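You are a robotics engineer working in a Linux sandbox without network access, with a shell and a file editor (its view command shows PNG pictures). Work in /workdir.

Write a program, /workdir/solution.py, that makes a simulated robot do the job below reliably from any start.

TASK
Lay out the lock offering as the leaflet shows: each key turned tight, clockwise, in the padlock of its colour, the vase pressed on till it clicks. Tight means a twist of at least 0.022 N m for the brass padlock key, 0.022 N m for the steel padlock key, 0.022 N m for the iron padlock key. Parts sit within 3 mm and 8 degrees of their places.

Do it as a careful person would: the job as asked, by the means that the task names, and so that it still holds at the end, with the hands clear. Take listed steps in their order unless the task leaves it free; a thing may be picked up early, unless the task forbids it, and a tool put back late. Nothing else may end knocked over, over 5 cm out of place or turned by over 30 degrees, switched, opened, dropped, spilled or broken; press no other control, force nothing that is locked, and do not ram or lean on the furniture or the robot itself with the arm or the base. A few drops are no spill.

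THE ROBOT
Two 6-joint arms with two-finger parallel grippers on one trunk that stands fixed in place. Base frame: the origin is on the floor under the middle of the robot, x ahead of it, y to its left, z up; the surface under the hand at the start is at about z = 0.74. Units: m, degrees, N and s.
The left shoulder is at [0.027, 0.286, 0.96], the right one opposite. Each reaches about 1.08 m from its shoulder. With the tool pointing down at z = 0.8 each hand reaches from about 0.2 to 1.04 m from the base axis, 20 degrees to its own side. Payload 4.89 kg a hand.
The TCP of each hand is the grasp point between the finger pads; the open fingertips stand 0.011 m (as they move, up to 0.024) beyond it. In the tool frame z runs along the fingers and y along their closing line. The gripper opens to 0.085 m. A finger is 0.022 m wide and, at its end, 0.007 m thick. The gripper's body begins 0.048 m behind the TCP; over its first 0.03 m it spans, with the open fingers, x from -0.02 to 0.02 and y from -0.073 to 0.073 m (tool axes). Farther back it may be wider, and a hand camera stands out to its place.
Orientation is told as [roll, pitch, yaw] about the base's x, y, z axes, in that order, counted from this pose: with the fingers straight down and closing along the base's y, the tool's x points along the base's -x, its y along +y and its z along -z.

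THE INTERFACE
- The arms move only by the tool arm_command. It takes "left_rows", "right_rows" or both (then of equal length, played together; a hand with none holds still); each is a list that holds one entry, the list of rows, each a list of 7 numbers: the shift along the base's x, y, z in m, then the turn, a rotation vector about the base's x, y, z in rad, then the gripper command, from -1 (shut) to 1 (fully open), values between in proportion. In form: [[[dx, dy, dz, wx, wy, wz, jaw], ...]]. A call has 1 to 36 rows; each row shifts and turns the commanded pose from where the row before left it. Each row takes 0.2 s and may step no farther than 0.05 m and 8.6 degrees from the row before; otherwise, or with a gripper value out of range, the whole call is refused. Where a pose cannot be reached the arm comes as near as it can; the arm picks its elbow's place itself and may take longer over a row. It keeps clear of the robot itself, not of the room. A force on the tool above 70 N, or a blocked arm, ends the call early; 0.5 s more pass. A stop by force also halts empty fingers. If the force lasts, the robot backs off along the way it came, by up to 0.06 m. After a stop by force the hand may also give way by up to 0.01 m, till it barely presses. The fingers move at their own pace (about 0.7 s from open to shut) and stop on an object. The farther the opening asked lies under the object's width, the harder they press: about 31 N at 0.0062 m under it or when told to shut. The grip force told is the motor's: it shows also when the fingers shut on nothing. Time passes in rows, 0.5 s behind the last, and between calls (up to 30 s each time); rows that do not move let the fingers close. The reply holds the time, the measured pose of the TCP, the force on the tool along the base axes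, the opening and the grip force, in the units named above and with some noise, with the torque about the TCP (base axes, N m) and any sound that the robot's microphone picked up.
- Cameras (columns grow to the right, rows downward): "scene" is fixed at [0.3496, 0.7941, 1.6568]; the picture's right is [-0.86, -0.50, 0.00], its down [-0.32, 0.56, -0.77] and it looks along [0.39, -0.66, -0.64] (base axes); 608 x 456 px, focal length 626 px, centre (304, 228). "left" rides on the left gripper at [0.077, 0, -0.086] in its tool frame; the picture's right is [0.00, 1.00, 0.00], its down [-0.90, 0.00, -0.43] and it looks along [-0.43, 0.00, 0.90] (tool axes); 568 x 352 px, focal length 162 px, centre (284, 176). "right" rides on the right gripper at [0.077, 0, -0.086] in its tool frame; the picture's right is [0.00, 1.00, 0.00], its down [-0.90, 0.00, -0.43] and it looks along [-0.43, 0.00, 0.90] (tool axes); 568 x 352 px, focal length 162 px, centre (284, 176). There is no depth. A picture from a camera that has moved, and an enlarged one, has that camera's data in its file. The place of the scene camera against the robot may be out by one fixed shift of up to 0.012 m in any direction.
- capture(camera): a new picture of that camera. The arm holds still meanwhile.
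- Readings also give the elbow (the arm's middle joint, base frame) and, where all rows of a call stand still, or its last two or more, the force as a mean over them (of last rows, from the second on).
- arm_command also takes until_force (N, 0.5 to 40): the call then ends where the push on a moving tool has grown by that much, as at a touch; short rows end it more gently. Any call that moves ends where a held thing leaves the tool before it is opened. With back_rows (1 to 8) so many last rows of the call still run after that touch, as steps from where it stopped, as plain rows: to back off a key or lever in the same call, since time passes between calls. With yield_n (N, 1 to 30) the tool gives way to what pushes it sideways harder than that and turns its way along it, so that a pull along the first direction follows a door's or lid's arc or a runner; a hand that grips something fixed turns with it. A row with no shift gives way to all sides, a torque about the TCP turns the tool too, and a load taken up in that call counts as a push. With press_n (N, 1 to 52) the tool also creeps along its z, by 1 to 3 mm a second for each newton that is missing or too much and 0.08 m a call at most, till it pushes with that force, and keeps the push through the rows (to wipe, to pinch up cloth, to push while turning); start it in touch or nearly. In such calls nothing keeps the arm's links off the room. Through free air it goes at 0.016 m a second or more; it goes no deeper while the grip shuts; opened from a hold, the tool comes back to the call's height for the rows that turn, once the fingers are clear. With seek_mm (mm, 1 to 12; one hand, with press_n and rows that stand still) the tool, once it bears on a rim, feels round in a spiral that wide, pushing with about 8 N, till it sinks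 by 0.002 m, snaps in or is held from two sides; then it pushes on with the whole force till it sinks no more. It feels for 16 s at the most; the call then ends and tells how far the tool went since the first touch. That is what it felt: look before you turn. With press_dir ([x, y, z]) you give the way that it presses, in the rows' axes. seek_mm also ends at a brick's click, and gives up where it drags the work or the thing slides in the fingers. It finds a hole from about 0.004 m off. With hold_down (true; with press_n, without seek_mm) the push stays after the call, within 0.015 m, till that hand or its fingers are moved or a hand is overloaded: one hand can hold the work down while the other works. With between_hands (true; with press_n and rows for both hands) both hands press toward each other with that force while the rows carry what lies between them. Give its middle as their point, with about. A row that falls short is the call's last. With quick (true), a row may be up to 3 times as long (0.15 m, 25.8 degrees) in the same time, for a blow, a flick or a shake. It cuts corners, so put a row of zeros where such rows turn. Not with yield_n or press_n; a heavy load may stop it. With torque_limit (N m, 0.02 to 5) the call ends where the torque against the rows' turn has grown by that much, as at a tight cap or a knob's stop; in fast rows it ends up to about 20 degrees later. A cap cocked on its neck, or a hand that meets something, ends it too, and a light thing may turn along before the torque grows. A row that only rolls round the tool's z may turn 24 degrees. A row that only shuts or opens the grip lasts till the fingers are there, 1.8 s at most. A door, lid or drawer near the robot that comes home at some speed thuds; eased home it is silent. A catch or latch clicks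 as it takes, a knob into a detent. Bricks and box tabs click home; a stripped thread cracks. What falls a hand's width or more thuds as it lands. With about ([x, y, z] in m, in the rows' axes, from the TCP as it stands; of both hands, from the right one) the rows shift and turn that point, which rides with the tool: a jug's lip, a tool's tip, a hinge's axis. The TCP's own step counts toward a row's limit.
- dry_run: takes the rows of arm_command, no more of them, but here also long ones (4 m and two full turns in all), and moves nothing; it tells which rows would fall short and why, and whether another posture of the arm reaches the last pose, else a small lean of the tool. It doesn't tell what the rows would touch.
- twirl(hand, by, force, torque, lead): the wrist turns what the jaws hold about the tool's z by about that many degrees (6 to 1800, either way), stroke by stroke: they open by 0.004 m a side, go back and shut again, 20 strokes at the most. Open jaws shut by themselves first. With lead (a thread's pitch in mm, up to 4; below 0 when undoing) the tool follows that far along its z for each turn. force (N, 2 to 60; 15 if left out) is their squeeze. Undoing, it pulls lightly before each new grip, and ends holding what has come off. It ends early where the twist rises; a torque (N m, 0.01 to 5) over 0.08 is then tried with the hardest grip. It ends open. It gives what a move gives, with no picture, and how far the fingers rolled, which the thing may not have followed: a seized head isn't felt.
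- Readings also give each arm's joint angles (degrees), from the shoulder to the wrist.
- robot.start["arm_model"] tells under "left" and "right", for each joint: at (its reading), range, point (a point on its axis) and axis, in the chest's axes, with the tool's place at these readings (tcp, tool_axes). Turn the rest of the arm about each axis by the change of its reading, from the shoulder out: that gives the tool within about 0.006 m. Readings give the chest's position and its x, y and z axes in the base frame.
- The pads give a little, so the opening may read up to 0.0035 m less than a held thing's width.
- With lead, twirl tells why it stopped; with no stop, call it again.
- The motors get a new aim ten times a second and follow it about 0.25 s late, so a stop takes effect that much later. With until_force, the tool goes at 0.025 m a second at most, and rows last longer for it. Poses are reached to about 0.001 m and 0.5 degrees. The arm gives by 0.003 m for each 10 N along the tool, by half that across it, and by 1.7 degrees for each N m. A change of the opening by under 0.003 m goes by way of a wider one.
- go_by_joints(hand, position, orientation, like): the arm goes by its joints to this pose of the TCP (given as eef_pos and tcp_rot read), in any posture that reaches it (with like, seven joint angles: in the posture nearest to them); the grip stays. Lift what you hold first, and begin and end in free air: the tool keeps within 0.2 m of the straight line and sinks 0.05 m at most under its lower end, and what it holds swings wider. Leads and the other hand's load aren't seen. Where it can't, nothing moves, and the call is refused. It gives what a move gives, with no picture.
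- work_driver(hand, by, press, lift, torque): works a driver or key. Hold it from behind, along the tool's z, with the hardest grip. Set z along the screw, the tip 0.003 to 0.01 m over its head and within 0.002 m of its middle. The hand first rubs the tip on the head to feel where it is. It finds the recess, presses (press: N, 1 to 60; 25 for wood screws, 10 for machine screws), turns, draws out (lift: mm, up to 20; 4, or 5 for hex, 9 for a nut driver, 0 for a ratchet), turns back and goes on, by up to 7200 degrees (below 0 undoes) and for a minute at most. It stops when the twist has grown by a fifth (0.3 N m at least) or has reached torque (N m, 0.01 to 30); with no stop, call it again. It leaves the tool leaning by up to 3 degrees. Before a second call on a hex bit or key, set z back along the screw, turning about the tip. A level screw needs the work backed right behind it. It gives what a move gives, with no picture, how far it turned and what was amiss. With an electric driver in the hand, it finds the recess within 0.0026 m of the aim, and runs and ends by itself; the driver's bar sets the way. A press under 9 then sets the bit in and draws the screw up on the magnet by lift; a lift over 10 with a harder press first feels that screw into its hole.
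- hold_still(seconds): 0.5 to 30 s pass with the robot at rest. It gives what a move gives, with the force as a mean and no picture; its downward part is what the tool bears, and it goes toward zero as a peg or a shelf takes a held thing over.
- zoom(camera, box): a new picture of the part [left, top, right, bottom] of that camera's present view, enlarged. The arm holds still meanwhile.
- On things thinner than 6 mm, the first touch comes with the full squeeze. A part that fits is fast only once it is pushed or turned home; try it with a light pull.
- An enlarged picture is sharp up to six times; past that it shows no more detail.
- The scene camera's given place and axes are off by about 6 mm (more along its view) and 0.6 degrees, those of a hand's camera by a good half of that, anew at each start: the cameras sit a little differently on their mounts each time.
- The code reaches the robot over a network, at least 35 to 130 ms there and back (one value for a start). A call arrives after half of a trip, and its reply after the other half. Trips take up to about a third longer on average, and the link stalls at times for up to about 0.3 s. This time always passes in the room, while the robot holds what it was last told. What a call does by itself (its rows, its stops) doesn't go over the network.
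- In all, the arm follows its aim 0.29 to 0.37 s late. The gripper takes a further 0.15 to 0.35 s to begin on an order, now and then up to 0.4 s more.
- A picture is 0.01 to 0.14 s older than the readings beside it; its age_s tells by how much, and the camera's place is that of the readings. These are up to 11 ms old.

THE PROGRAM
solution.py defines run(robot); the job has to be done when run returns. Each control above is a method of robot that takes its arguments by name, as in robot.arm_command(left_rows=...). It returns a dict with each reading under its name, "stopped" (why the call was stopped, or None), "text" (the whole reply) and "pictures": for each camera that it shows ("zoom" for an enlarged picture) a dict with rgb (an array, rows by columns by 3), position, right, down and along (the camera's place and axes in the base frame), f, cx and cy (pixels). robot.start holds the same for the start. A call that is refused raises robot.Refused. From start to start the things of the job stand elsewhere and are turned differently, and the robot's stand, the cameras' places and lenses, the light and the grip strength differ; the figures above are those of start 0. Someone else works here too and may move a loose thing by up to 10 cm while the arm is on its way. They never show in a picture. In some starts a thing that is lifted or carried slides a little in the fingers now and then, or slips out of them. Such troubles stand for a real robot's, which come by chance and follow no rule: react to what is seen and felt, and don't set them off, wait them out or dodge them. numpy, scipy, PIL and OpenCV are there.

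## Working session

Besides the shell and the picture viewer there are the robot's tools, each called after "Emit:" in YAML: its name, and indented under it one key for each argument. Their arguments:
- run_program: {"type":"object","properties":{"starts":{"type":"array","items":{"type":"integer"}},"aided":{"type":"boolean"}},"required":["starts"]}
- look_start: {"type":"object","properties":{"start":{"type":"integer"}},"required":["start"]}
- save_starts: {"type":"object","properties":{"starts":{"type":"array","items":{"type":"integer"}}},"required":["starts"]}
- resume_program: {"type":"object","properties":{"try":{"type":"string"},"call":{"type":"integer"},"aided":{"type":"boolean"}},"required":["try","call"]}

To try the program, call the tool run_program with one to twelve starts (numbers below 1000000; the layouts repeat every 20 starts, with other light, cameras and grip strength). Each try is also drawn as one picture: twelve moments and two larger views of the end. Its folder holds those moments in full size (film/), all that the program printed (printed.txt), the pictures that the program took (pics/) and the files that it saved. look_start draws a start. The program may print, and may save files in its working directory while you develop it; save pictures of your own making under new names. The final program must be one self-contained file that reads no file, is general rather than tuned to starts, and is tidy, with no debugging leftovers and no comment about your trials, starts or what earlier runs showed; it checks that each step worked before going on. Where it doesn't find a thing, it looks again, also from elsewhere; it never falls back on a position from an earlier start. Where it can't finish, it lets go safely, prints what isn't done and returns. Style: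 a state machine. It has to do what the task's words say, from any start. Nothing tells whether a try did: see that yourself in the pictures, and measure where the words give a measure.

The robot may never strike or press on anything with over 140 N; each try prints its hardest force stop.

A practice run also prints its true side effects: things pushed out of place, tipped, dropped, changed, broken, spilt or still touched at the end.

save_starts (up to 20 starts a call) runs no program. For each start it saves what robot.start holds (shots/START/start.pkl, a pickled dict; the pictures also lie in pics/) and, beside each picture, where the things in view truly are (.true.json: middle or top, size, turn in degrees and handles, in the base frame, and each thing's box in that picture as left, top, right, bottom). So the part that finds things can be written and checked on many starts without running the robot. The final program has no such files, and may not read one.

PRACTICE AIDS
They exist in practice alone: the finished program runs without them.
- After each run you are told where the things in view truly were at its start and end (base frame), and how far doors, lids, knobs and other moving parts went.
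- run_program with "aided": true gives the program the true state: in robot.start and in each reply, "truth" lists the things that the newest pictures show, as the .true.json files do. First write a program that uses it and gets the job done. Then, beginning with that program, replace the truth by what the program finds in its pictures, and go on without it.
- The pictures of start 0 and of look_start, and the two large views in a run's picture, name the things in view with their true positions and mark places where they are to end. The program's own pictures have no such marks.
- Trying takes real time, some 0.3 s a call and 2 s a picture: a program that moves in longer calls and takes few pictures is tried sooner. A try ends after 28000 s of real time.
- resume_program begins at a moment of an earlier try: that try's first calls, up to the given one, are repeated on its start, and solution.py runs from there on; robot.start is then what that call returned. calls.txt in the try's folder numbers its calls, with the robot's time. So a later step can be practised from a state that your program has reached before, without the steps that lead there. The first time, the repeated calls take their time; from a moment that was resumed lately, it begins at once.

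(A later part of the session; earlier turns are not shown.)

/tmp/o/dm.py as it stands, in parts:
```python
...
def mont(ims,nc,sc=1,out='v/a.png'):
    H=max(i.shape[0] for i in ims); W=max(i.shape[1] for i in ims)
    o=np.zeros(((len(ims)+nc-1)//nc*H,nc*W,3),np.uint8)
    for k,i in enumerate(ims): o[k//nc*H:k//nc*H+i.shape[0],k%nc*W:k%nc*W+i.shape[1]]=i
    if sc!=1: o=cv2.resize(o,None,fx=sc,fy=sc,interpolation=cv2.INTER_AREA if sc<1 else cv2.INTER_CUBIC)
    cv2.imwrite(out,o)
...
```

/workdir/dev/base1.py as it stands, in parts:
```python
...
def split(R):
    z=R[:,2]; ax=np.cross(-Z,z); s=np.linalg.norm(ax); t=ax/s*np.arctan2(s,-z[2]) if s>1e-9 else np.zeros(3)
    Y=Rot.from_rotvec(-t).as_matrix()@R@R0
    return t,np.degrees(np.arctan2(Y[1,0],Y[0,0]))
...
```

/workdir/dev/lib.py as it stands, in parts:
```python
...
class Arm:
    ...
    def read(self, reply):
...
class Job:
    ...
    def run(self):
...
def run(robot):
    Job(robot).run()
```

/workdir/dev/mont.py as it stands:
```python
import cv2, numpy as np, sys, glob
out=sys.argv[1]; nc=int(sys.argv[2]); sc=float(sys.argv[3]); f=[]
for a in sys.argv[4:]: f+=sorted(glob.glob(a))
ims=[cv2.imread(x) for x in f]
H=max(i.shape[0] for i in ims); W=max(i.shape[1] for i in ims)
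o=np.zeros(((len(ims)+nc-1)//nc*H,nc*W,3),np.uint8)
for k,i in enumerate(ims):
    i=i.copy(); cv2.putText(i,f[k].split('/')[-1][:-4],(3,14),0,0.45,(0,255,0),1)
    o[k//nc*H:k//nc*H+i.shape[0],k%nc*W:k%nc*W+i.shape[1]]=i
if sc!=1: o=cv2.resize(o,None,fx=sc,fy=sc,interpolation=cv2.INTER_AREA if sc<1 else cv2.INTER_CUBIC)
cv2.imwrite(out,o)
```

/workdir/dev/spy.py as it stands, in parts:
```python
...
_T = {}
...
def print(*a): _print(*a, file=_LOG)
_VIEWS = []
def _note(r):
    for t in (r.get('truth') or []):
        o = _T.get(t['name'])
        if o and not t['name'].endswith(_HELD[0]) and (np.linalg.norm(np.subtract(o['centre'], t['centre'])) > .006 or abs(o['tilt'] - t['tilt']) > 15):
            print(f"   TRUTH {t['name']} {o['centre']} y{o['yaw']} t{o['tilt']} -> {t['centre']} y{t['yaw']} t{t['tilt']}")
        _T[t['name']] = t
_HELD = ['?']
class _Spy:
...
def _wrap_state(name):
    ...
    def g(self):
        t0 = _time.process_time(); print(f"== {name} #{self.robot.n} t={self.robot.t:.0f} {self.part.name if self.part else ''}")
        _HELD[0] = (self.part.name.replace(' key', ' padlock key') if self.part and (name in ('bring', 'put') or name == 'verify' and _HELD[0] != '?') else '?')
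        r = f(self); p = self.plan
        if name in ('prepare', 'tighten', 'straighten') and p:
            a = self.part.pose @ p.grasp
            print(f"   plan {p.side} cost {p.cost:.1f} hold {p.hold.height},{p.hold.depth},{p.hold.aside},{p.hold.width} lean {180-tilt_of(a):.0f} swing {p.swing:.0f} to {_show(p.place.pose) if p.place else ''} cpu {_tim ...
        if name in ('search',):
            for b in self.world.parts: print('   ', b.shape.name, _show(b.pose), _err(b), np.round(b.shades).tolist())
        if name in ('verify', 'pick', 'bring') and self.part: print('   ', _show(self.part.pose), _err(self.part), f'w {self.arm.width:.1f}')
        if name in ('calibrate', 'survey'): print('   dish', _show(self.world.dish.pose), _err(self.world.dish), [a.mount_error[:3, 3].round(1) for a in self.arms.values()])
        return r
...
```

```bash
cd /workdir; for s in 0 1 2 3 4 6 7 8; do echo "--- $s"; grep -E "^[a-z].*, [a-z]+: |^the search|TRUTH|left the tool|== survey|heard=thud" runs/018_start$s/log.txt | grep -v "mm off" | cut -c1-170 | uniq -c | head -34; done
```

```text
--- 0
      1 == survey #0 t=0 
      1    TRUTH iron padlock [0.747, 0.223, 0.758] y-75.0 t0 -> [0.746, 0.222, 0.82] y-75.0 t0
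      1    TRUTH brass padlock [0.918, 0.135, 0.758] y70.0 t0 -> [0.919, 0.134, 0.83] y70.0 t0
      1    TRUTH steel padlock [0.701, 0.124, 0.757] y-80.0 t26 -> [0.7, 0.125, 0.828] y-80.0 t26
      1    TRUTH steel padlock key [0.927, -0.275, 0.775] y-90.0 t1 -> [0.926, -0.275, 0.844] y-90.0 t1
      1    TRUTH brass padlock key [0.927, -0.23, 0.775] y-90.0 t0 -> [0.928, -0.23, 0.843] y-90.0 t0
      1    TRUTH iron padlock key [0.927, -0.185, 0.775] y-90.0 t1 -> [0.928, -0.185, 0.843] y-90.0 t1
      1 == survey #423 t=805 
      1 the search, survey: the dish is not in sight
      1 == survey #436 t=824 
      1 == survey #449 t=843 
      1 == survey #458 t=858 
      1 the search, survey: the dish is not in sight
      1 == survey #471 t=877 
      1    TRUTH turmeric cup [0.604, -0.13, 0.754] y-29.0 t0 -> [0.605, -0.13, 0.824] y-29.0 t0
      1    TRUTH rice cup [0.709, -0.384, 0.754] y26.0 t0 -> [0.668, -0.324, 0.754] y25.0 t0
      1 rice cup, pick: the fingers closed to 0.0 mm
      1 == survey #527 t=974 rice cup
      1    TRUTH rice cup [0.667, -0.324, 0.754] y25.0 t0 -> [0.668, -0.325, 0.824] y25.0 t0
      1    TRUTH brass bud vase [0.619, -0.196, 0.761] y20.0 t0 -> [0.618, -0.197, 0.83] y20.0 t0
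      1    TRUTH pink rose [0.681, 0.011, 0.766] y67.0 t0 -> [0.682, 0.01, 0.838] y67.0 t1
--- 1
      1 == survey #0 t=0 
      1    TRUTH brass padlock [0.786, 0.206, 0.758] y-129.0 t0 -> [0.785, 0.206, 0.83] y-129.0 t0
      1    TRUTH steel padlock [0.668, 0.22, 0.758] y67.0 t0 -> [0.626, 0.176, 0.758] y69.0 t0
      1 steel padlock, pick: the fingers closed to 0.0 mm
      1    TRUTH steel padlock [0.626, 0.176, 0.758] y69.0 t0 -> [0.626, 0.176, 0.829] y69.0 t0
      1    TRUTH iron padlock [0.48, 0.026, 0.749] y-148.0 t0 -> [0.481, 0.026, 0.819] y-148.0 t0
      1    TRUTH steel padlock key [0.777, -0.275, 0.775] y-90.0 t1 -> [0.777, -0.275, 0.845] y-90.0 t1
      1    TRUTH brass padlock key [0.777, -0.23, 0.775] y-90.0 t0 -> [0.778, -0.232, 0.846] y-90.0 t1
      1    TRUTH iron padlock key [0.777, -0.185, 0.775] y-90.0 t0 -> [0.777, -0.185, 0.845] y-90.0 t2
      1 == survey #347 t=681 
      1 == survey #372 t=725 
      1 == survey #406 t=791 
      1    TRUTH kumkum cup [0.652, -0.222, 0.763] y-100.0 t0 -> [0.652, -0.222, 0.833] y-100.0 t0
      1    TRUTH turmeric cup [0.477, -0.039, 0.754] y177.0 t0 -> [0.477, -0.038, 0.826] y177.0 t0
      1    TRUTH brass bud vase [0.568, 0.119, 0.77] y80.0 t0 -> [0.569, 0.118, 0.841] y80.0 t0
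      1    TRUTH pink rose [0.637, -0.336, 0.767] y-168.0 t1 -> [0.638, -0.338, 0.837] y-168.0 t1
--- 2
      1 == survey #0 t=0 
      1    TRUTH brass padlock [0.58, 0.201, 0.758] y-6.0 t0 -> [0.581, 0.202, 0.828] y-6.0 t0
      1    TRUTH iron padlock [0.441, 0.135, 0.749] y-56.0 t0 -> [0.441, 0.134, 0.821] y-56.0 t0
      1    TRUTH steel padlock [0.723, 0.294, 0.759] y-139.0 t26 -> [0.723, 0.293, 0.83] y-139.0 t26
      1    TRUTH steel padlock key [0.727, -0.216, 0.775] y-91.0 t0 -> [0.726, -0.217, 0.843] y-91.0 t1
      1    TRUTH brass padlock key [0.728, -0.172, 0.775] y-91.0 t0 -> [0.727, -0.171, 0.842] y-91.0 t1
      1    TRUTH iron padlock key [0.729, -0.127, 0.775] y-91.0 t1 -> [0.729, -0.128, 0.843] y-91.0 t1
      1    TRUTH kumkum cup [0.606, -0.146, 0.763] y-18.0 t0 -> [0.606, -0.146, 0.834] y-18.0 t1
      1    TRUTH turmeric cup [0.376, -0.16, 0.754] y-155.0 t0 -> [0.374, -0.159, 0.825] y-155.0 t0
      1    TRUTH rice cup [0.524, -0.317, 0.754] y-94.0 t0 -> [0.524, -0.317, 0.825] y-94.0 t0
      1    TRUTH brass bud vase [0.406, -0.004, 0.761] y-90.0 t0 -> [0.406, -0.003, 0.831] y-83.0 t0
      1    TRUTH pink rose [0.458, 0.061, 0.767] y17.0 t0 -> [0.457, 0.062, 0.838] y17.0 t0
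      6 rose, prepare: no grasp on it is clear
--- 3
      1 == survey #0 t=0 
      1    TRUTH steel padlock [0.531, 0.342, 0.751] y179.0 t17 -> [0.532, 0.34, 0.821] y179.0 t17
      1    TRUTH iron padlock [0.71, 0.408, 0.749] y-8.0 t0 -> [0.709, 0.408, 0.82] y-8.0 t0
      1    TRUTH brass padlock [0.799, 0.286, 0.758] y110.0 t0 -> [0.798, 0.288, 0.828] y110.0 t0
      1    TRUTH steel padlock key [0.777, -0.125, 0.775] y-90.0 t0 -> [0.777, -0.127, 0.844] y-90.0 t0
      1    TRUTH brass padlock key [0.777, -0.08, 0.775] y-90.0 t0 -> [0.777, -0.078, 0.843] y-90.0 t0
      1    TRUTH iron padlock key [0.777, -0.035, 0.775] y-90.0 t1 -> [0.779, -0.034, 0.845] y-90.0 t1
      1    TRUTH turmeric cup [0.702, -0.257, 0.754] y93.0 t0 -> [0.702, -0.258, 0.821] y93.0 t4
      1    TRUTH kumkum cup [0.456, 0.069, 0.754] y-177.0 t0 -> [0.457, 0.068, 0.823] y-177.0 t1
      1    TRUTH rice cup [0.423, -0.037, 0.754] y147.0 t0 -> [0.423, -0.038, 0.827] y147.0 t0
      1    TRUTH brass bud vase [0.76, -0.212, 0.761] y65.0 t0 -> [0.761, -0.213, 0.832] y65.0 t0
      1    TRUTH pink rose [0.627, -0.185, 0.766] y-60.0 t0 -> [0.628, -0.185, 0.837] y-60.0 t0
      1 == survey #563 t=1028 rose
      1 rose, survey: the dish is not in sight
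      1 == survey #580 t=1056 
      1 == survey #593 t=1076 
      1 the search, survey: the dish is not in sight
      1 == survey #602 t=1092 
      1 the search, survey: the dish is not in sight
      1 == survey #615 t=1113 
      1 the search, survey: the dish is not in sight
      1 == survey #628 t=1134 
      1 the search, survey: the dish is not in sight
      1 == survey #637 t=1149 
      1 the search, survey: the dish is not in sight
      1 == survey #650 t=1171 
      1 the search, survey: the dish is not in sight
      1 == survey #663 t=1191 
      1 the search, survey: the dish is not in sight
      1 == survey #672 t=1207 
      1 the search, survey: the dish is not in sight
      1 == survey #685 t=1228 
      1 == survey #698 t=1249 
      1 the search, survey: the dish is not in sight
--- 4
      1 == survey #0 t=0 
      1    TRUTH steel padlock [0.701, 0.297, 0.758] y-50.0 t0 -> [0.701, 0.296, 0.829] y-50.0 t0
      1    TRUTH brass padlock [0.861, 0.35, 0.755] y-48.0 t15 -> [0.861, 0.35, 0.826] y-48.0 t15
      1    TRUTH iron padlock [0.586, 0.062, 0.749] y177.0 t0 -> [0.586, 0.062, 0.819] y177.0 t0
      1    TRUTH steel padlock key [0.891, -0.171, 0.775] y-90.0 t1 -> [0.891, -0.171, 0.843] y-90.0 t1
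      1    TRUTH brass padlock key [0.891, -0.126, 0.775] y-90.0 t0 -> [0.891, -0.126, 0.843] y-90.0 t0
      1    TRUTH iron padlock key [0.891, -0.081, 0.775] y-90.0 t0 -> [0.891, -0.081, 0.843] y-90.0 t0
      1 == survey #394 t=771 
      1 the search, survey: the dish is not in sight
      1 == survey #407 t=791 
      1 == survey #432 t=835 
      1 == survey #445 t=858 
      1    TRUTH turmeric cup [0.734, -0.234, 0.754] y-6.0 t85 -> [0.734, -0.235, 0.824] y-6.0 t85
      1    TRUTH turmeric cup [0.734, -0.235, 0.824] y-6.0 t85 -> [0.564, 0.0, 0.823] y-46.0 t1
      1    TRUTH turmeric cup [0.564, 0.0, 0.823] y-46.0 t1 -> [0.564, 0.0, 0.758] y-46.0 t0
      1    TRUTH turmeric cup [0.564, -0.001, 0.754] y-47.0 t0 -> [0.565, -0.001, 0.825] y-47.0 t0
      1    TRUTH rice cup [0.563, -0.234, 0.754] y150.0 t0 -> [0.496, -0.256, 0.754] y151.0 t0
      1 rice cup, pick: the fingers closed to 0.0 mm
      1 == survey #536 t=1032 rice cup
      1    TRUTH rice cup [0.495, -0.255, 0.754] y151.0 t0 -> [0.496, -0.254, 0.825] y151.0 t0
      1    TRUTH brass bud vase [0.789, -0.256, 0.761] y131.0 t0 -> [0.788, -0.255, 0.831] y131.0 t0
      1    TRUTH pink rose [0.672, -0.118, 0.775] y88.0 t0 -> [0.672, -0.117, 0.847] y88.0 t0
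--- 6
      1 == survey #0 t=0 
      1    TRUTH brass padlock [0.734, 0.172, 0.758] y99.0 t0 -> [0.733, 0.172, 0.83] y99.0 t0
      1    TRUTH steel padlock [0.812, 0.145, 0.758] y110.0 t0 -> [0.812, 0.145, 0.829] y110.0 t0
      1    TRUTH iron padlock [0.788, 0.247, 0.754] y7.0 t20 -> [0.788, 0.246, 0.826] y7.0 t20
      1    TRUTH steel padlock key [0.927, -0.275, 0.775] y-90.0 t1 -> [0.927, -0.276, 0.844] y-90.0 t1
      1    TRUTH brass padlock key [0.927, -0.23, 0.775] y-90.0 t2 -> [0.927, -0.231, 0.844] y-90.0 t2
      1    TRUTH iron padlock key [0.927, -0.185, 0.775] y-90.0 t1 -> [0.928, -0.185, 0.844] y-90.0 t1
      1    TRUTH turmeric cup [0.656, -0.23, 0.754] y-153.0 t0 -> [0.656, -0.229, 0.825] y-153.0 t0
      1    TRUTH rice cup [0.744, -0.357, 0.754] y-140.0 t0 -> [0.743, -0.357, 0.824] y-140.0 t0
      1    TRUTH kumkum cup [0.761, -0.295, 0.763] y-157.0 t0 -> [0.761, -0.295, 0.834] y-157.0 t0
      1    TRUTH brass bud vase [0.891, -0.256, 0.769] y101.0 t0 -> [0.891, -0.256, 0.84] y101.0 t0
      1 == survey #493 t=905 
      1 the search, survey: the dish is not in sight
      1 == survey #506 t=924 
      1 == survey #523 t=951 
      1 the search, survey: the dish is not in sight
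      1 == survey #532 t=965 
      1 the search, survey: the dish is not in sight
      1 == survey #545 t=984 
      1 == survey #562 t=1011 
      1 the search, survey: the dish is not in sight
      1 == survey #571 t=1025 
      1 the search, survey: the dish is not in sight
      1 == survey #584 t=1045 
--- 7
      1 == survey #0 t=0 
      1    TRUTH steel padlock [0.777, 0.308, 0.758] y116.0 t0 -> [0.776, 0.308, 0.829] y116.0 t0
      1    TRUTH brass padlock [0.877, 0.313, 0.758] y-7.0 t0 -> [0.828, 0.335, 0.758] y-10.0 t0
      1 brass padlock, pick: the fingers closed to 0.2 mm
      1 == survey #138 t=255 brass padlock
      1    TRUTH brass padlock [0.828, 0.335, 0.758] y-10.0 t0 -> [0.828, 0.334, 0.828] y-10.0 t0
      1    TRUTH iron padlock [0.647, 0.319, 0.756] y-30.0 t16 -> [0.646, 0.318, 0.826] y-30.0 t16
      1    TRUTH steel padlock key [0.865, -0.117, 0.775] y-92.0 t0 -> [0.864, -0.116, 0.845] y-92.0 t0
      1 steel key, tighten: it is not where it was
      1    TRUTH brass padlock key [0.866, -0.072, 0.775] y-92.0 t1 -> [0.865, -0.072, 0.843] y-92.0 t1
      1 brass key, tighten: it is not where it was
      1    TRUTH iron padlock key [0.867, -0.027, 0.775] y-92.0 t0 -> [0.867, -0.028, 0.844] y-92.0 t0
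      1    TRUTH turmeric cup [0.809, -0.06, 0.763] y15.0 t0 -> [0.809, -0.061, 0.833] y15.0 t0
      1    TRUTH kumkum cup [0.744, -0.247, 0.754] y-75.0 t0 -> [0.745, -0.246, 0.825] y-75.0 t0
      1    TRUTH rice cup [0.598, 0.142, 0.754] y-44.0 t0 -> [0.598, 0.142, 0.826] y-44.0 t0
      1    TRUTH brass bud vase [0.816, -0.212, 0.761] y47.0 t0 -> [0.817, -0.211, 0.832] y47.0 t0
      1    TRUTH pink rose [0.699, -0.136, 0.775] y164.0 t0 -> [0.698, -0.135, 0.845] y164.0 t0
      1 == survey #624 t=1138 iron key
      1 == survey #658 t=1199 
      1 the search, survey: the dish is not in sight
      1 == survey #667 t=1215 
      1 the search, survey: the dish is not in sight
      1 == survey #680 t=1234 
      1 == survey #701 t=1268 
      1 the search, survey: the dish is not in sight
      1 == survey #710 t=1282 
      1 the search, survey: the dish is not in sight
      1 == survey #723 t=1303 
      1 == survey #749 t=1350 
      1 the search, survey: the dish is not in sight
      1 == survey #758 t=1364 
      1 the search, survey: the dish is not in sight
      1 == survey #771 t=1384 
      1 the search, survey: the dish is not in sight
--- 8
      1 == survey #0 t=0 
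      1    TRUTH steel padlock [0.611, 0.096, 0.749] y56.0 t0 -> [0.61, 0.095, 0.82] y56.0 t0
      1    TRUTH brass padlock [0.783, 0.247, 0.758] y107.0 t0 -> [0.783, 0.247, 0.829] y107.0 t0
      1    TRUTH iron padlock [0.554, -0.005, 0.749] y-176.0 t0 -> [0.555, -0.004, 0.82] y-175.0 t0
      1    TRUTH steel padlock key [0.877, -0.225, 0.775] y-90.0 t0 -> [0.877, -0.225, 0.845] y-90.0 t0
      1    TRUTH brass padlock key [0.877, -0.18, 0.775] y-90.0 t0 -> [0.878, -0.179, 0.844] y-90.0 t0
      1    TRUTH iron padlock key [0.877, -0.135, 0.775] y-90.0 t0 -> [0.877, -0.135, 0.844] y-90.0 t0
      1    TRUTH kumkum cup [0.779, -0.197, 0.763] y19.0 t0 -> [0.778, -0.197, 0.834] y19.0 t0
      1    TRUTH turmeric cup [0.661, -0.302, 0.754] y59.0 t0 -> [0.66, -0.302, 0.824] y59.0 t0
      1    TRUTH rice cup [0.622, -0.137, 0.754] y-90.0 t85 -> [0.621, -0.137, 0.825] y-90.0 t85
      1    TRUTH rice cup [0.49, 0.0, 0.754] y-56.0 t0 -> [0.49, 0.0, 0.824] y-56.0 t0
      1    TRUTH brass bud vase [0.557, -0.25, 0.761] y85.0 t0 -> [0.558, -0.25, 0.832] y85.0 t0
      1    TRUTH pink rose [0.628, 0.01, 0.767] y119.0 t0 -> [0.628, 0.01, 0.838] y119.0 t0
```

```bash
cd /workdir; sed -i "s/name in ('bring', 'put') or name == 'verify' and _HELD\[0\] != '?')/name in ('bring', 'put'))/; s/_HELD\[0\] = (self.part.name.replace(' key', ' padlock key')/_HELD[0] = (self.part.name.replace(' key', ' padlock key')/" dev/spy.py; python3 - <<'E'
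s=open('/workdir/dev/spy.py').read()
s=s.replace("""        _T[t['name']] = t
_HELD""","""        _T[t['name']] = t
_HELD""")
s=s.replace("if o and not t['name'].endswith(_HELD[0]) and (","if o and not t['name'].endswith(_HELD[0]) and not _carried(o, t) and (")
s=s.replace("def _note(r):","def _carried(o, t): return max(o['centre'][2], t['centre'][2]) > .8 and abs(o['centre'][2] - t['centre'][2]) > .003 and np.hypot(*np.subtract(o['centre'], t['centre'])[:2]) < .006\ndef _note(r):")
open('/workdir/dev/spy.py','w').write(s)
E
for s in 0 1 4 6; do echo "--- $s"; awk '/== search/{c++} c==1' runs/018_start$s/log.txt | sed -n '1,/== prepare/p' | grep recognise | awk '{printf "%s ", $0} END {print ""}' | sed 's/ *recognise//g'; done; echo; sed -n '/== prepare.*rose/,$p' runs/018_start2/log.txt | head -32 | cut -c1-200;  sed -n '/== prepare.*rose/,$p' runs/018_start3/log.txt | head -32 | cut -c1-200
```

```text
--- 0
 [ 621. -196.  760.] vase 0.80 [ 611. -130.  760.] cup 0.82 [679.  36. 760.] rose 0.88 [751. 204. 760.] padlock 0.73 [925. 152. 760.] padlock 0.84 [695. 110. 760.] padlock 0.71 [ 716. -382.  760.] cup 0.66 
--- 1
 [ 659. -227.  760.] cup 0.83 [ 613. -344.  760.] rose 0.83 [775. 197. 760.] padlock 0.87 [667. 197. 760.] padlock 0.86 [576. 113. 760.] vase 0.84 [465.  16. 760.] padlock 0.73 [483. -34. 760.] cup 0.87 
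--- 4
 [ 789. -257.  760.] vase 0.84 [ 733. -242.  760.] cup 0.73 [ 570. -231.  760.] cup 0.77 [714. 291. 760.] padlock 0.84 [845. 365. 760.] padlock 0.86 [566.  65. 760.] padlock 0.77 [ 644. -113.  760.] rose 0.79 [ 945. -190.  760.] None 0.28 
--- 6
 [ 889. -255.  760.] vase 0.78 [ 675. -239.  760.] cup 0.71 [730. 189. 760.] padlock 0.83 [810. 160. 760.] padlock 0.85 [807. 248. 760.] padlock 0.79 [ 738. -363.  760.] cup 0.79 [ 768. -306.  760.] cup 0.84 [ 680. -244.  760.] None 0.00 

== prepare #506 t=897 rose
   plan left cost 0.5 hold 43,12,0.0,35.6 lean 15 swing 0 to (636.3,27.5,790.5) yaw -2.2 tilt 0.6 cpu 1.3
== pick #506 t=897 rose
   track rose True 0.85 d [-0.6 -1.   0. ] 0.0 err [-0.6 -0.7  0.5] [pin
   TRUTH pink rose [0.458, 0.061, 0.767] y17.0 t0 -> [0.457, 0.062, 0.838] y17.0 t0
    (457.0,61.1,811.1) yaw 0.1 tilt 0.1  err [ 0.1 -0.9 -0.4] [pink rose yaw 17.0 tilt 0] w 35.5
== bring #519 t=920 rose
   load 0.41 d [-21.2   0.3   6.9] rot [ -0.4 -21.2  -0. ] err [  8.  -11.   -4.6] [pink rose yaw 14.0 tilt 8]
   track vase True 0.75 d [ 0.1  0.1 -0.1] 6.3 err [-0.7  0.7  0.2] [bra
   load 0.52 d [-3.3 -0.2 -0.8] rot [ 0.5 -5.1  0.1] err [ 8.4 -8.5 -8.4] [pink rose yaw 23.0 tilt 23]
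   track vase True 0.68 d [ 0.1 -0.3 -0.1] 7.5 err [-0.6  0.4  0.1] [bra
    (639.3,23.3,861.2) yaw 3.7 tilt 5.0  err [ 8.4 -8.5 -8.4] [pink rose yaw 23.0 tilt 23] w 35.4
== put #525 t=925 rose
   load 0.41 d [-0.7 -0.  -0.2] rot [ 0.2 -1.1  0. ] err [ 9.6 -6.6 -9.7] [pink rose yaw 32.0 tilt 28]
   track vase True 0.50 d [ 0.   0.1 -0. ] -0.0 err [-0.6  0.5  0.1] [bra
== verify #535 t=944 rose
   track dish True 0.51 d [ 0.  -0.2 -0.2] -0.1 err [-0.6  0.3  1.2] [cop
   recognise [637.  27. 803.] rose 0.63
   judge 0.63
    (633.0,4.7,769.9) yaw -127.3 tilt 70.1  err [-1.9  0.8  0.9] [pink rose yaw -1.0 tilt 69] w 85.0
== prepare #539 t=950 rose
rose, prepare: no grasp on it is clear
== recover #539 t=950 rose
== verify #539 t=950 rose
   track dish True 0.54 d [-0.1  0.1 -0.2] 0.1 err [-0.7  0.5  1. ] [cop
   judge 0.70
    (632.9,4.2,768.6) yaw -128.1 tilt 69.4  err [-1.7  0.5 -0.1] [pink rose yaw -1.0 tilt 69] w 85.0
== prepare #543 t=974 rose
rose, prepare: no grasp on it is clear
== recover #543 t=974 rose
== verify #543 t=974 rose
   track dish True 0.54 d [-0.1  0.  -0.1] -0.0 err [-0.7  0.5  0.9] [cop
== prepare #517 t=951 rose
   plan left cost 0.5 hold 43,12,0.0,35.6 lean 15 swing 0 to (683.2,115.2,789.3) yaw -0.4 tilt 0.6 cpu 1.0
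== pick #517 t=951 rose
   track rose True 0.87 d [ 0.  -0.6 -0.1] 0.0 err [-0.1  0.1  0.4] [pin
   TRUTH pink rose [0.627, -0.185, 0.766] y-60.0 t0 -> [0.628, -0.185, 0.837] y-60.0 t0
    (627.1,-184.9,810.2) yaw 0.0 tilt 0.1  err [-0.9  0.1 -0.3] [pink rose yaw -60.0 tilt 0] w 36.3
== bring #534 t=985 rose
   load 0.86 d [-3.   0.7  5.2] rot [-0.8  4.1  0.3] err [-0.2 -5.7 -4.6] [pink rose yaw -60.0 tilt 1]
   track vase True 0.73 d [ 0.2 -0.4 -0.1] -20.4 err [-0.7 -0.2 -1. ] [bra
   load 0.87 d [0.  0.2 0.1] rot [ 0.  -0.2 -0. ] err [-0.5 -5.9 -4. ] [pink rose yaw -65.0 tilt 4]
   track vase True 0.75 d [ 0.1 -0.1 -0. ] -8.8 err [-0.7 -0.3 -1. ] [bra
    (683.6,115.2,858.5) yaw -20.7 tilt 0.4  err [-0.5 -5.9 -4. ] [pink rose yaw -65.0 tilt 4] w 36.3
== put #540 t=990 rose
   load 0.53 d [-3.3 -0.   0. ] rot [-0.3 -4.7  0.1] err [-4.7 -6.6 -3.7] [pink rose yaw -66.0 tilt 8]
   track vase True 0.74 d [ 0.  -0.1  0. ] -0.0 err [-0.6 -0.4 -1. ] [bra
   #548 stop=stopped in row 10 (left hand): the force on the tool changed by as much as  heard=None F=[-0.1, -0.5, 0.1] M=[0.03, 0.01, -0.02] z=0.8643 w=0.036
   load 0.70 d [-7.7 -1.2 -3.9] rot [  2.2 -15.7  -0.3] err [-4.8 -5.2  0.3] [pink rose yaw -67.0 tilt 7]
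   track vase True 0.69 d [-0.1  0.3 -0. ] -0.0 err [-0.7 -0.  -1. ] [bra
   #557 stop=stopped in row 20 (left hand): the force on the tool changed by as much as  heard=None F=[2.0, 2.2, 0.2] M=[0.03, -0.06, -0.01] z=0.846 w=0.0355
== verify #559 t=1022 rose
   track dish True 0.52 d [ 0.1 -0.2 -0.1] -0.3 err [-0.7 -0.1  0.3] [cop
   recognise [683. 115. 802.] None 0.00
    (683.3,115.0,789.2) yaw -29.6 tilt 0.2  err [ -8.7 -11.1   0.7] [pink rose yaw -59.0 tilt 39] w 84.9
== survey #563 t=1028 rose
rose, survey: the dish is not in sight
== recover #576 t=1048 rose
== verify #576 t=1048 rose
   track dish True 0.49 d [-0.2 -0.1  0.1] 0.3 err [-0.9 -0.2  0.4] [cop
   recognise [683. 115. 802.] None 0.00
   judge 0.49
rose: 0.9 mm off, -0.8 mm up, tilted 3.6, turned 0.0
    (683.0,114.7,789.2) yaw -29.6 tilt 0.2  err [ -9.  -11.3   0.7] [pink rose yaw -59.0 tilt 39] w 84.9
```

```bash
cd /workdir; A=runs/018_start2/dbg; B=runs/018_start3/dbg; python3 dev/mont.py v/a.png 4 0.62 "$A/0508*" "$A/052[0-9]*" "$A/0539*" "$B/0519*" "$B/053[4-9]*" "$B/054*" "$B/055*"  "$B/0563*"; ls $A | tail -50 | head -20 | tr '\n' ' '
```

```text
0463_106.jpg 0465_107.jpg 0465_108.jpg 0477_109.jpg 0477_110.jpg 0477_111.jpg 0479_112.jpg 0493_113.jpg 0494_114.jpg 0496_115.jpg 0496_116.jpg 0506_117.jpg 0506_118.jpg 0506_119.jpg 0508_120.jpg 0521_121.jpg 0522_122.jpg 0524_123.jpg 0525_124.jpg 0527_125.jpg 
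```

View /workdir/v/a.png

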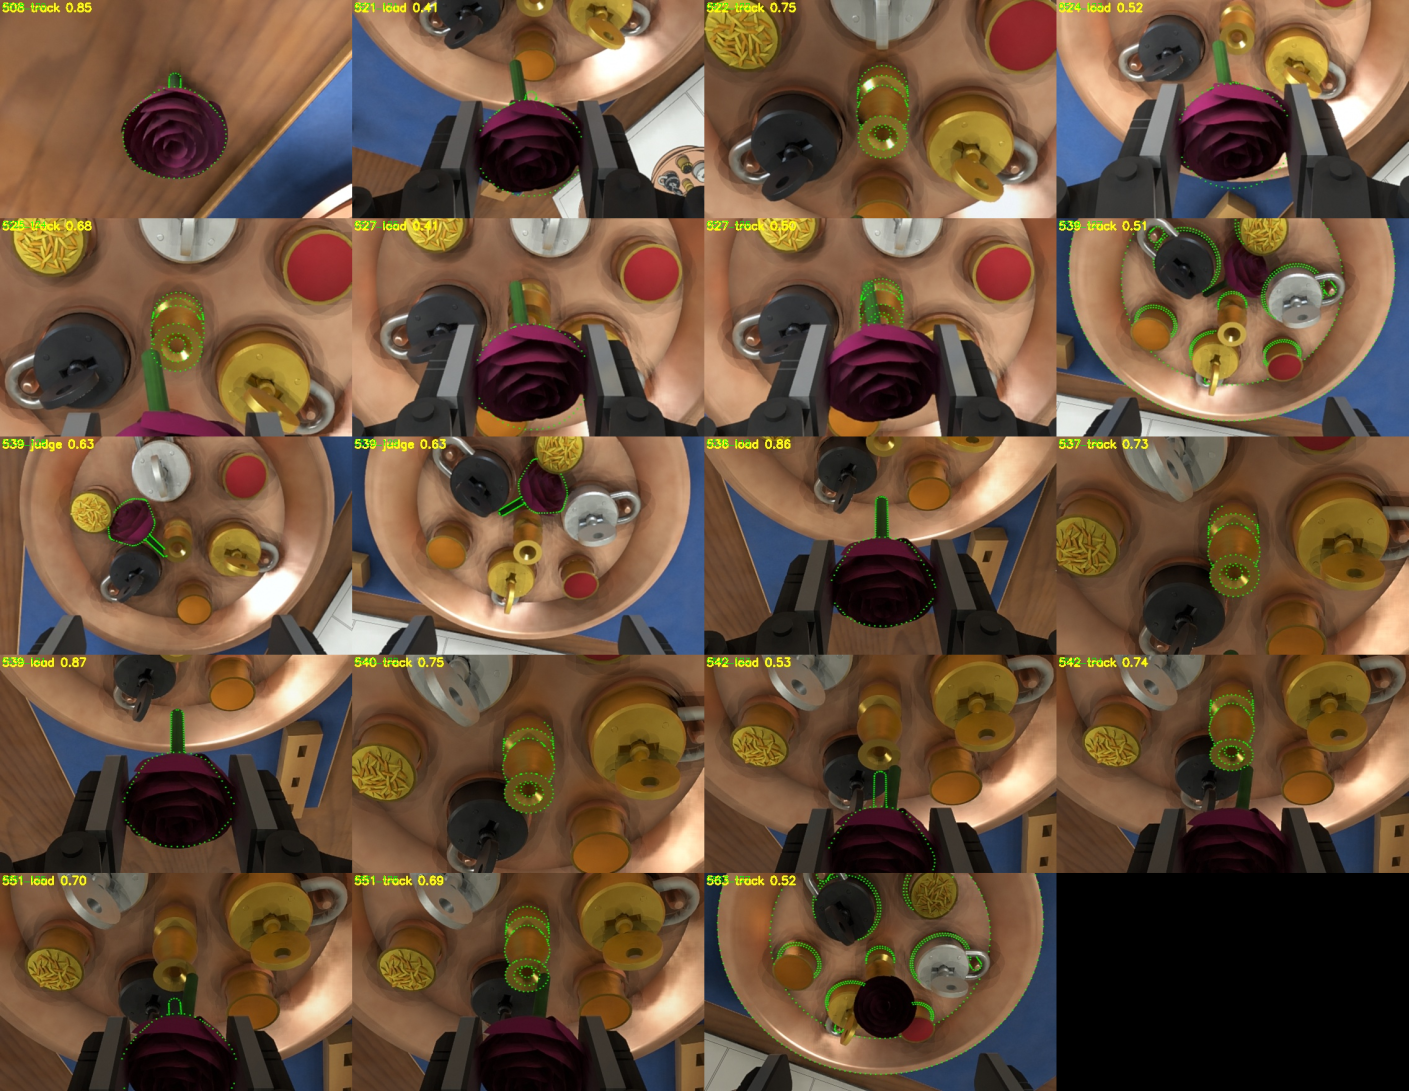

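```bash
cd /workdir; cat > dev/loads.py <<'E'
import re,sys,glob,numpy as np
for f in sorted(sum([glob.glob(a) for a in sys.argv[1:]],[])):
    cur=''; n=0
    for l in open(f):
        if l.startswith('=='): cur=l.strip()
        m=re.match(r'\s+load ([\d.]+) d \[(.*?)\] rot \[(.*?)\](?: err \[(.*?)\])?',l)
        if m:
            n+=1; d,r,e=(np.array((g or '0').split(),float) for g in m.groups()[1:])
            if np.abs(d).max()>1.5 or np.abs(r).max()>3 or np.abs(e).max()>1.8 or float(m.group(1))<.5: print(f.split('/')[1],cur[3:],l.strip()[:125])
E
python3 dev/loads.py 'runs/018*/log.txt'; grep -h "stop=stop" runs/018*/log.txt | grep -v "torque\|twist" | wc -l;  grep -A1 -h "== put" runs/018*/log.txt | grep -c put; grep -E "== put|stop=s" runs/018_start[0148]/log.txt | cut -d: -f2- | cut -c1-200 | sed 's/the force on the tool changed by as much as//' | grep -B1 "stop=s" | grep -v "^--" | head -70
```

```text
018_start0 put #616 t=1129 rose load 0.82 d [-2.4  0.1  4.4] rot [ 0.4  5.6 -0.1] err [-3.3  6.  -4.1] [pink rose yaw 28.0 tilt 2]
018_start1 bring #181 t=360 steel key load 0.53 d [-0.4 -0.2  0.2] rot [ 1.   0.  -0.2] err [ 2.1  1.3 -1.8] [steel padlock key yaw -58.0 tilt 1]
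018_start1 put #184 t=363 steel key load 0.54 d [ 1.6 -0.   0.3] rot [ 0.2  2.5 -0.3] err [ 1.4  1.1 -2.6] [steel padlock key yaw -58.0 tilt 1]
018_start1 put #235 t=462 brass key load 0.55 d [ 0.4 -0.3  0.2] rot [0.2 0.5 0.3] err [ 0.1  1.8 -2.2] [brass padlock key yaw -1.0 tilt 1]
018_start1 bring #524 t=1007 rose load 0.81 d [-3.4  0.3  5.7] rot [ 0.2  3.5 -0.1] err [-2.9 -5.6 -4.9] [pink rose yaw -154.0 tilt 1]
018_start1 put #527 t=1010 rose load 0.83 d [ 0.5 -0.3  0.2] rot [ 0.5  0.4 -0.2] err [-3.4 -4.9 -4.6] [pink rose yaw -157.0 tilt 3]
018_start2 bring #519 t=920 rose load 0.41 d [-21.2   0.3   6.9] rot [ -0.4 -21.2  -0. ] err [  8.  -11.   -4.6] [pink rose yaw 14.0 tilt 8]
018_start2 bring #519 t=920 rose load 0.52 d [-3.3 -0.2 -0.8] rot [ 0.5 -5.1  0.1] err [ 8.4 -8.5 -8.4] [pink rose yaw 23.0 tilt 23]
018_start2 put #525 t=925 rose load 0.41 d [-0.7 -0.  -0.2] rot [ 0.2 -1.1  0. ] err [ 9.6 -6.6 -9.7] [pink rose yaw 32.0 tilt 28]
018_start3 bring #402 t=744 turmeric cup load 0.73 d [-0.6  2.1  5.6] rot [-2.6 -0.4 -0. ] err [-0.5  0.4 -0.7] [turmeric cup yaw 93.0 tilt 3]
018_start3 bring #534 t=985 rose load 0.86 d [-3.   0.7  5.2] rot [-0.8  4.1  0.3] err [-0.2 -5.7 -4.6] [pink rose yaw -60.0 tilt 1]
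018_start3 bring #534 t=985 rose load 0.87 d [0.  0.2 0.1] rot [ 0.  -0.2 -0. ] err [-0.5 -5.9 -4. ] [pink rose yaw -65.0 tilt 4]
018_start3 put #540 t=990 rose load 0.53 d [-3.3 -0.   0. ] rot [-0.3 -4.7  0.1] err [-4.7 -6.6 -3.7] [pink rose yaw -66.0 tilt 8]
018_start3 put #540 t=990 rose load 0.70 d [-7.7 -1.2 -3.9] rot [  2.2 -15.7  -0.3] err [-4.8 -5.2  0.3] [pink rose yaw -67.0 tilt 7]
018_start4 put #634 t=1222 rose load 0.90 d [ 1.1  0.6 -2.3] rot [-0.7  2.6  0.2] err [-0.2  0.2  1.3] [pink rose yaw 88.0 tilt 2]
018_start6 put #169 t=310 steel key load 0.47 d [ 0.3 -0.5 -0.1] rot [ 0.3  0.2 -0.6] err [-0.3 -0.5 -1.1] [steel padlock key yaw -60.0 tilt 0]
018_start6 bring #327 t=606 iron key load 0.61 d [ 1.2 -0.1  0. ] rot [-0.2  3.2 -0. ] err [ 0.5 -0.5 -1.6] [iron padlock key yaw -119.0 tilt 1]
018_start6 put #330 t=608 iron key load 0.49 d [-0.  -0.5 -0.2] rot [ 0.2 -0.  -0.3] err [-0.2 -0.6 -1.6] [iron padlock key yaw -119.0 tilt 1]
018_start7 put #411 t=742 iron key load 0.49 d [0.2 0.  0.1] rot [-0.3  0.2  0.6] err [ 0.9 -0.9 -0.1] [iron padlock key yaw -124.0 tilt 1]
018_start7 bring #560 t=1014 vase load 0.81 d [0.  0.1 1.7] rot [ 0.2  0.5 -0. ] err [-0.3  0.1  0.2] [brass bud vase yaw 13.0 tilt 1]
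018_start7 bring #582 t=1061 rose load 0.77 d [-3.7 -0.1  6.3] rot [ 0.2  4.3 -0. ] err [ 0.8 -7.5 -5.5] [pink rose yaw 161.0 tilt 1]
018_start7 bring #582 t=1061 rose load 0.75 d [-0.4  0.1  0.1] rot [-0.3 -0.4  0.1] err [ 1.  -8.3 -5.2] [pink rose yaw 159.0 tilt 4]
018_start7 put #588 t=1066 rose load 0.84 d [-0.1  0.   0.3] rot [-0.1 -0.4  0. ] err [ 1.1 -8.2 -5.4] [pink rose yaw 161.0 tilt 3]
018_start7 put #588 t=1066 rose load 0.84 d [0.5 0.4 0. ] rot [-0.4  1.   0.2] err [ 1.5 -8.3 -5.5] [pink rose yaw 161.0 tilt 3]
018_start7 put #588 t=1066 rose load 0.84 d [-0.4 -0.6  0.1] rot [ 0.7 -0.6 -0.2] err [ 1.  -8.1 -5. ] [pink rose yaw 161.0 tilt 4]
018_start8 bring #293 t=576 iron key load 0.63 d [ 1.6 -1.2  0.1] rot [ 1.6  3.1 -0.3] err [ 1.4 -0.3 -1.7] [iron padlock key yaw -119.0 tilt 3]
018_start8 bring #497 t=965 rose load 0.74 d [-4.3  0.2  6.7] rot [ 0.1  3.1 -0. ] err [-5.1  5.9 -4.7] [pink rose yaw 119.0 tilt 0]
018_start8 bring #497 t=965 rose load 0.81 d [ 1.2 -0.1 -0.2] rot [ 0.2  1.5 -0.1] err [-4.4  6.2 -4.6] [pink rose yaw 106.0 tilt 3]
018_start8 put #503 t=970 rose load 0.80 d [0.4 0.4 0. ] rot [-0.3  0.5  0.1] err [-3.1  6.7 -5. ] [pink rose yaw 99.0 tilt 5]
018_start8 put #503 t=970 rose load 0.81 d [-0.1 -0.4 -0.1] rot [ 0.4  0.1 -0.2] err [-3.8  6.9 -5.3] [pink rose yaw 99.0 tilt 5]
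018_start8 put #503 t=970 rose load 0.80 d [-0.   0.5  0. ] rot [-0.5  0.1  0.2] err [-3.6  7.3 -4.7] [pink rose yaw 99.0 tilt 5]
82
86
== put #90 t=174 iron padlock
   #98 stop=stopped in row 8 (left hand):  w heard=None F=[-2.0, 0.4, 0.1] M=[-0.01, -0.02, -0.01] z=0.8026 w=0.0401
   #107 stop=stopped in row 10 (left hand):   heard=None F=[0.8, 0.0, 0.9] M=[0.0, 0.01, 0.0] z=0.8003 w=0.0401
== put #129 t=245 brass padlock
   #137 stop=stopped in row 11 (left hand):   heard=None F=[-0.2, 0.2, -0.1] M=[-0.03, 0.0, 0.0] z=0.7996 w=0.04
== put #163 t=309 steel padlock
   #167 stop=stopped in row 11 (right hand):  heard=None F=[0.3, 0.2, 0.5] M=[0.02, 0.04, -0.03] z=0.7996 w=0.0401
== put #186 t=359 steel key
   #219 stop=stopped in row 16 (left hand): the torque grew by the amount asked; the com heard=None F=[-1.1, 0.5, 0.6] M=[0.03, -0.01, 0.0] z=0.821 w=0.0039
== put #257 t=498 brass key
   #261 stop=stopped in row 14 (right hand):  heard=None F=[0.6, 1.0, 0.5] M=[0.0, -0.07, -0.01] z=0.8222 w=0.0249
   #307 stop=stopped in row 3 (right hand): the torque grew by the amount asked; the com heard=None F=[-0.7, 0.6, 0.2] M=[0.02, -0.05, -0.01] z=0.8214 w=0.004
   #322 stop=stopped in row 4 (right hand):   heard=None F=[0.0, -0.3, -0.7] M=[-0.03, 0.0, -0.03] z=0.8218 w=0.004
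   #324 stop=stopped in row 17 (right hand): the torque grew by the amount asked; the co heard=None F=[1.6, 1.6, -0.1] M=[0.03, 0.01, 0.03] z=0.8219 w=0.004
== put #370 t=701 iron key
   #375 stop=stopped in row 15 (right hand):  heard=None F=[0.1, -1.3, 1.1] M=[0.02, 0.0, -0.03] z=0.8239 w=0.0249
   #397 stop=stopped in row 4 (right hand):   heard=None F=[-0.2, 0.8, -0.6] M=[0.06, 0.05, 0.02] z=0.8232 w=0.0039
   #399 stop=stopped in row 25 (right hand): the torque grew by the amount asked; the co heard=None F=[-0.6, -0.2, -0.1] M=[0.0, -0.01, 0.03] z=0.8237 w=0.0039
== put #557 t=1026 rice cup
   #565 stop=stopped in row 10 (right hand):  heard=None F=[0.1, -0.6, 0.3] M=[0.0, 0.01, 0.01] z=0.8027 w=0.0293
== put #616 t=1129 rose
   #621 stop=stopped in row 19 (right hand):  heard=None F=[-0.2, 1.1, 0.1] M=[0.01, 0.0, 0.02] z=0.8517 w=0.0363
== put #82 t=160 brass padlock
   #85 stop=stopped in row 9 (left hand):  w heard=None F=[0.1, -0.2, 0.5] M=[-0.02, 0.0, 0.02] z=0.7996 w=0.0397
== put #124 t=252 steel padlock
   #132 stop=stopped in row 9 (right hand):   heard=None F=[0.0, 1.3, 0.4] M=[0.02, 0.02, 0.02] z=0.8022 w=0.0396
   #137 stop=stopped in row 9 (right hand):   heard=None F=[0.4, -0.7, -1.4] M=[-0.03, -0.01, 0.0] z=0.8016 w=0.0396
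== put #154 t=311 iron padlock
   #158 stop=stopped in row 10 (left hand):   heard=None F=[0.8, -0.4, 0.7] M=[-0.01, -0.05, -0.05] z=0.7996 w=0.0395
== put #184 t=363 steel key
   #212 stop=stopped in row 5 (right hand):   heard=None F=[0.0, 0.1, 1.1] M=[0.01, 0.03, 0.04] z=0.8209 w=0.0041
   #214 stop=stopped in row 19 (right hand): the torque grew by the amount asked; the co heard=None F=[0.7, -0.6, 0.3] M=[-0.01, 0.0, 0.0] z=0.8207 w=0.0041
== put #235 t=462 brass key
   #263 stop=stopped in row 4 (right hand):   heard=None F=[0.9, -1.2, 0.0] M=[-0.03, -0.03, -0.01] z=0.821 w=0.004
   #265 stop=stopped in row 23 (right hand): the torque grew by the amount asked; the co heard=None F=[-0.8, 0.1, 0.4] M=[-0.01, 0.02, 0.01] z=0.8206 w=0.004
== put #288 t=566 iron key
   #293 stop=stopped in row 8 (right hand):   heard=None F=[0.3, -0.9, 0.2] M=[-0.04, -0.05, -0.01] z=0.833 w=0.0248
   #299 stop=stopped in row 15 (right hand):  heard=None F=[-0.5, 0.1, 1.7] M=[0.0, -0.02, 0.01] z=0.8214 w=0.0248
   #319 stop=stopped in row 15 (left hand): the torque grew by the amount asked; the com heard=None F=[-0.4, 0.1, 0.5] M=[0.02, 0.02, 0.01] z=0.8215 w=0.0044
== put #440 t=855 kumkum cup
   #444 stop=stopped in row 10 (left hand):   heard=None F=[0.2, 0.7, 0.1] M=[0.0, -0.01, -0.01] z=0.8008 w=0.0293
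== put #467 t=903 turmeric cup
   #472 stop=stopped in row 10 (left hand):   heard=None F=[-0.3, -0.8, 0.6] M=[0.01, 0.0, -0.02] z=0.8011 w=0.0296
== put #527 t=1010 rose
   #535 stop=stopped in row 21 (right hand):  heard=None F=[-0.3, -0.7, 0.7] M=[0.03, 0.02, -0.03] z=0.8513 w=0.0362
== put #110 t=224 brass padlock
   #118 stop=stopped in row 11 (left hand):   heard=None F=[-0.1, 0.1, -0.3] M=[0.01, 0.02, 0.01] z=0.8005 w=0.0399
== put #142 t=278 iron padlock
   #147 stop=stopped in row 11 (left hand):   heard=None F=[0.2, -0.4, -0.2] M=[-0.01, 0.01, 0.0] z=0.8002 w=0.0394
== put #173 t=335 steel key
   #204 stop=stopped in row 4 (left hand):  w heard=None F=[-0.2, -1.1, 0.3] M=[0.0, 0.04, -0.03] z=0.8233 w=0.004
   #206 stop=stopped in row 22 (left hand): the torque grew by the amount asked; the com heard=None F=[0.2, -0.3, 0.0] M=[0.01, -0.05, 0.01] z=0.8229 w=0.004
== put #243 t=479 brass key
   #299 stop=stopped in row 17 (left hand): the torque grew by the amount asked; the com heard=None F=[0.9, 1.0, 0.2] M=[0.08, -0.01, 0.02] z=0.8224 w=0.0036
== put #337 t=656 iron key
   #368 stop=stopped in row 5 (left hand):  w heard=None F=[0.6, -0.1, 0.4] M=[-0.03, -0.07, 0.0] z=0.8238 w=0.004
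   #370 stop=stopped in row 23 (left hand): the torque grew by the amount asked; the com heard=None F=[0.2, 0.1, -0.6] M=[0.03, 0.04, 0.06] z=0.8236 w=0.004
== put #480 t=927 kumkum cup
   #483 stop=stopped in row 7 (right hand):   heard=None F=[0.0, -0.2, 0.7] M=[0.01, -0.05, 0.01] z=0.7767 w=0.0296
== put #509 t=981 turmeric cup
   #517 stop=stopped in row 11 (left hand):   heard=None F=[0.4, 0.1, 1.1] M=[0.0, 0.01, 0.01] z=0.8014 w=0.0298
== put #611 t=1174 vase
   #615 stop=stopped in row 13 (right hand):  heard=snap F=[-0.6, 2.4, -0.6] M=[-0.02, -0.03, 0.01] z=0.8101 w=0.021
== put #122 t=230 brass padlock
   #129 stop=stopped in row 10 (left hand):   heard=None F=[-0.4, -0.4, -1.0] M=[0.0, -0.02, -0.01] z=0.7998 w=0.0401
== put #154 t=281 iron padlock
   #162 stop=stopped in row 10 (left hand):   heard=None F=[-0.4, 0.8, 1.1] M=[-0.06, -0.02, -0.01] z=0.8 w=0.0393
== put #183 t=335 steel key
   #215 stop=stopped in row 24 (right hand): the torque grew by the amount asked; the co heard=None F=[1.1, 1.3, 0.4] M=[0.02, -0.06, 0.17] z=0.8217 w=0.0039
== put #255 t=476 brass key
```

```bash
cd /workdir; for s in 0 1 4 6; do ls runs/018_start$s/pics | grep png | head -9 | tr '\n' ' '; echo; done; python3 - <<'E'
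import glob,subprocess
f=[]
for s in (0,1,4,6):
    p=sorted(glob.glob(f'runs/018_start{s}/pics/*_right.png')); f+=p[1:4]
print(f); subprocess.run(['python3','dev/mont.py','v/a.png','3','0.85']+f)
E
```

```text
000_left.png 000_right.png 000_scene.png 003_left.png 007_right.png 009_right.png 012_right.png 016_left.png 018_left.png 
000_left.png 000_right.png 000_scene.png 003_left.png 007_right.png 009_right.png 012_right.png 016_left.png 018_left.png 
000_left.png 000_right.png 000_scene.png 003_left.png 007_right.png 009_right.png 012_right.png 016_left.png 018_left.png 
000_left.png 000_right.png 000_scene.png 003_left.png 007_right.png 009_right.png 012_right.png 016_left.png 018_left.png 
['runs/018_start0/pics/007_right.png', 'runs/018_start0/pics/009_right.png', 'runs/018_start0/pics/012_right.png', 'runs/018_start1/pics/007_right.png', 'runs/018_start1/pics/009_right.png', 'runs/018_start1/pics/012_right.png', 'runs/018_start4/pics/007_right.png', 'runs/018_start4/pics/009_right.png', 'runs/018_start4/pics/012_right.png', 'runs/018_start6/pics/007_right.png', 'runs/018_start6/pics/009_right.png', 'runs/018_start6/pics/012_right.png']
```

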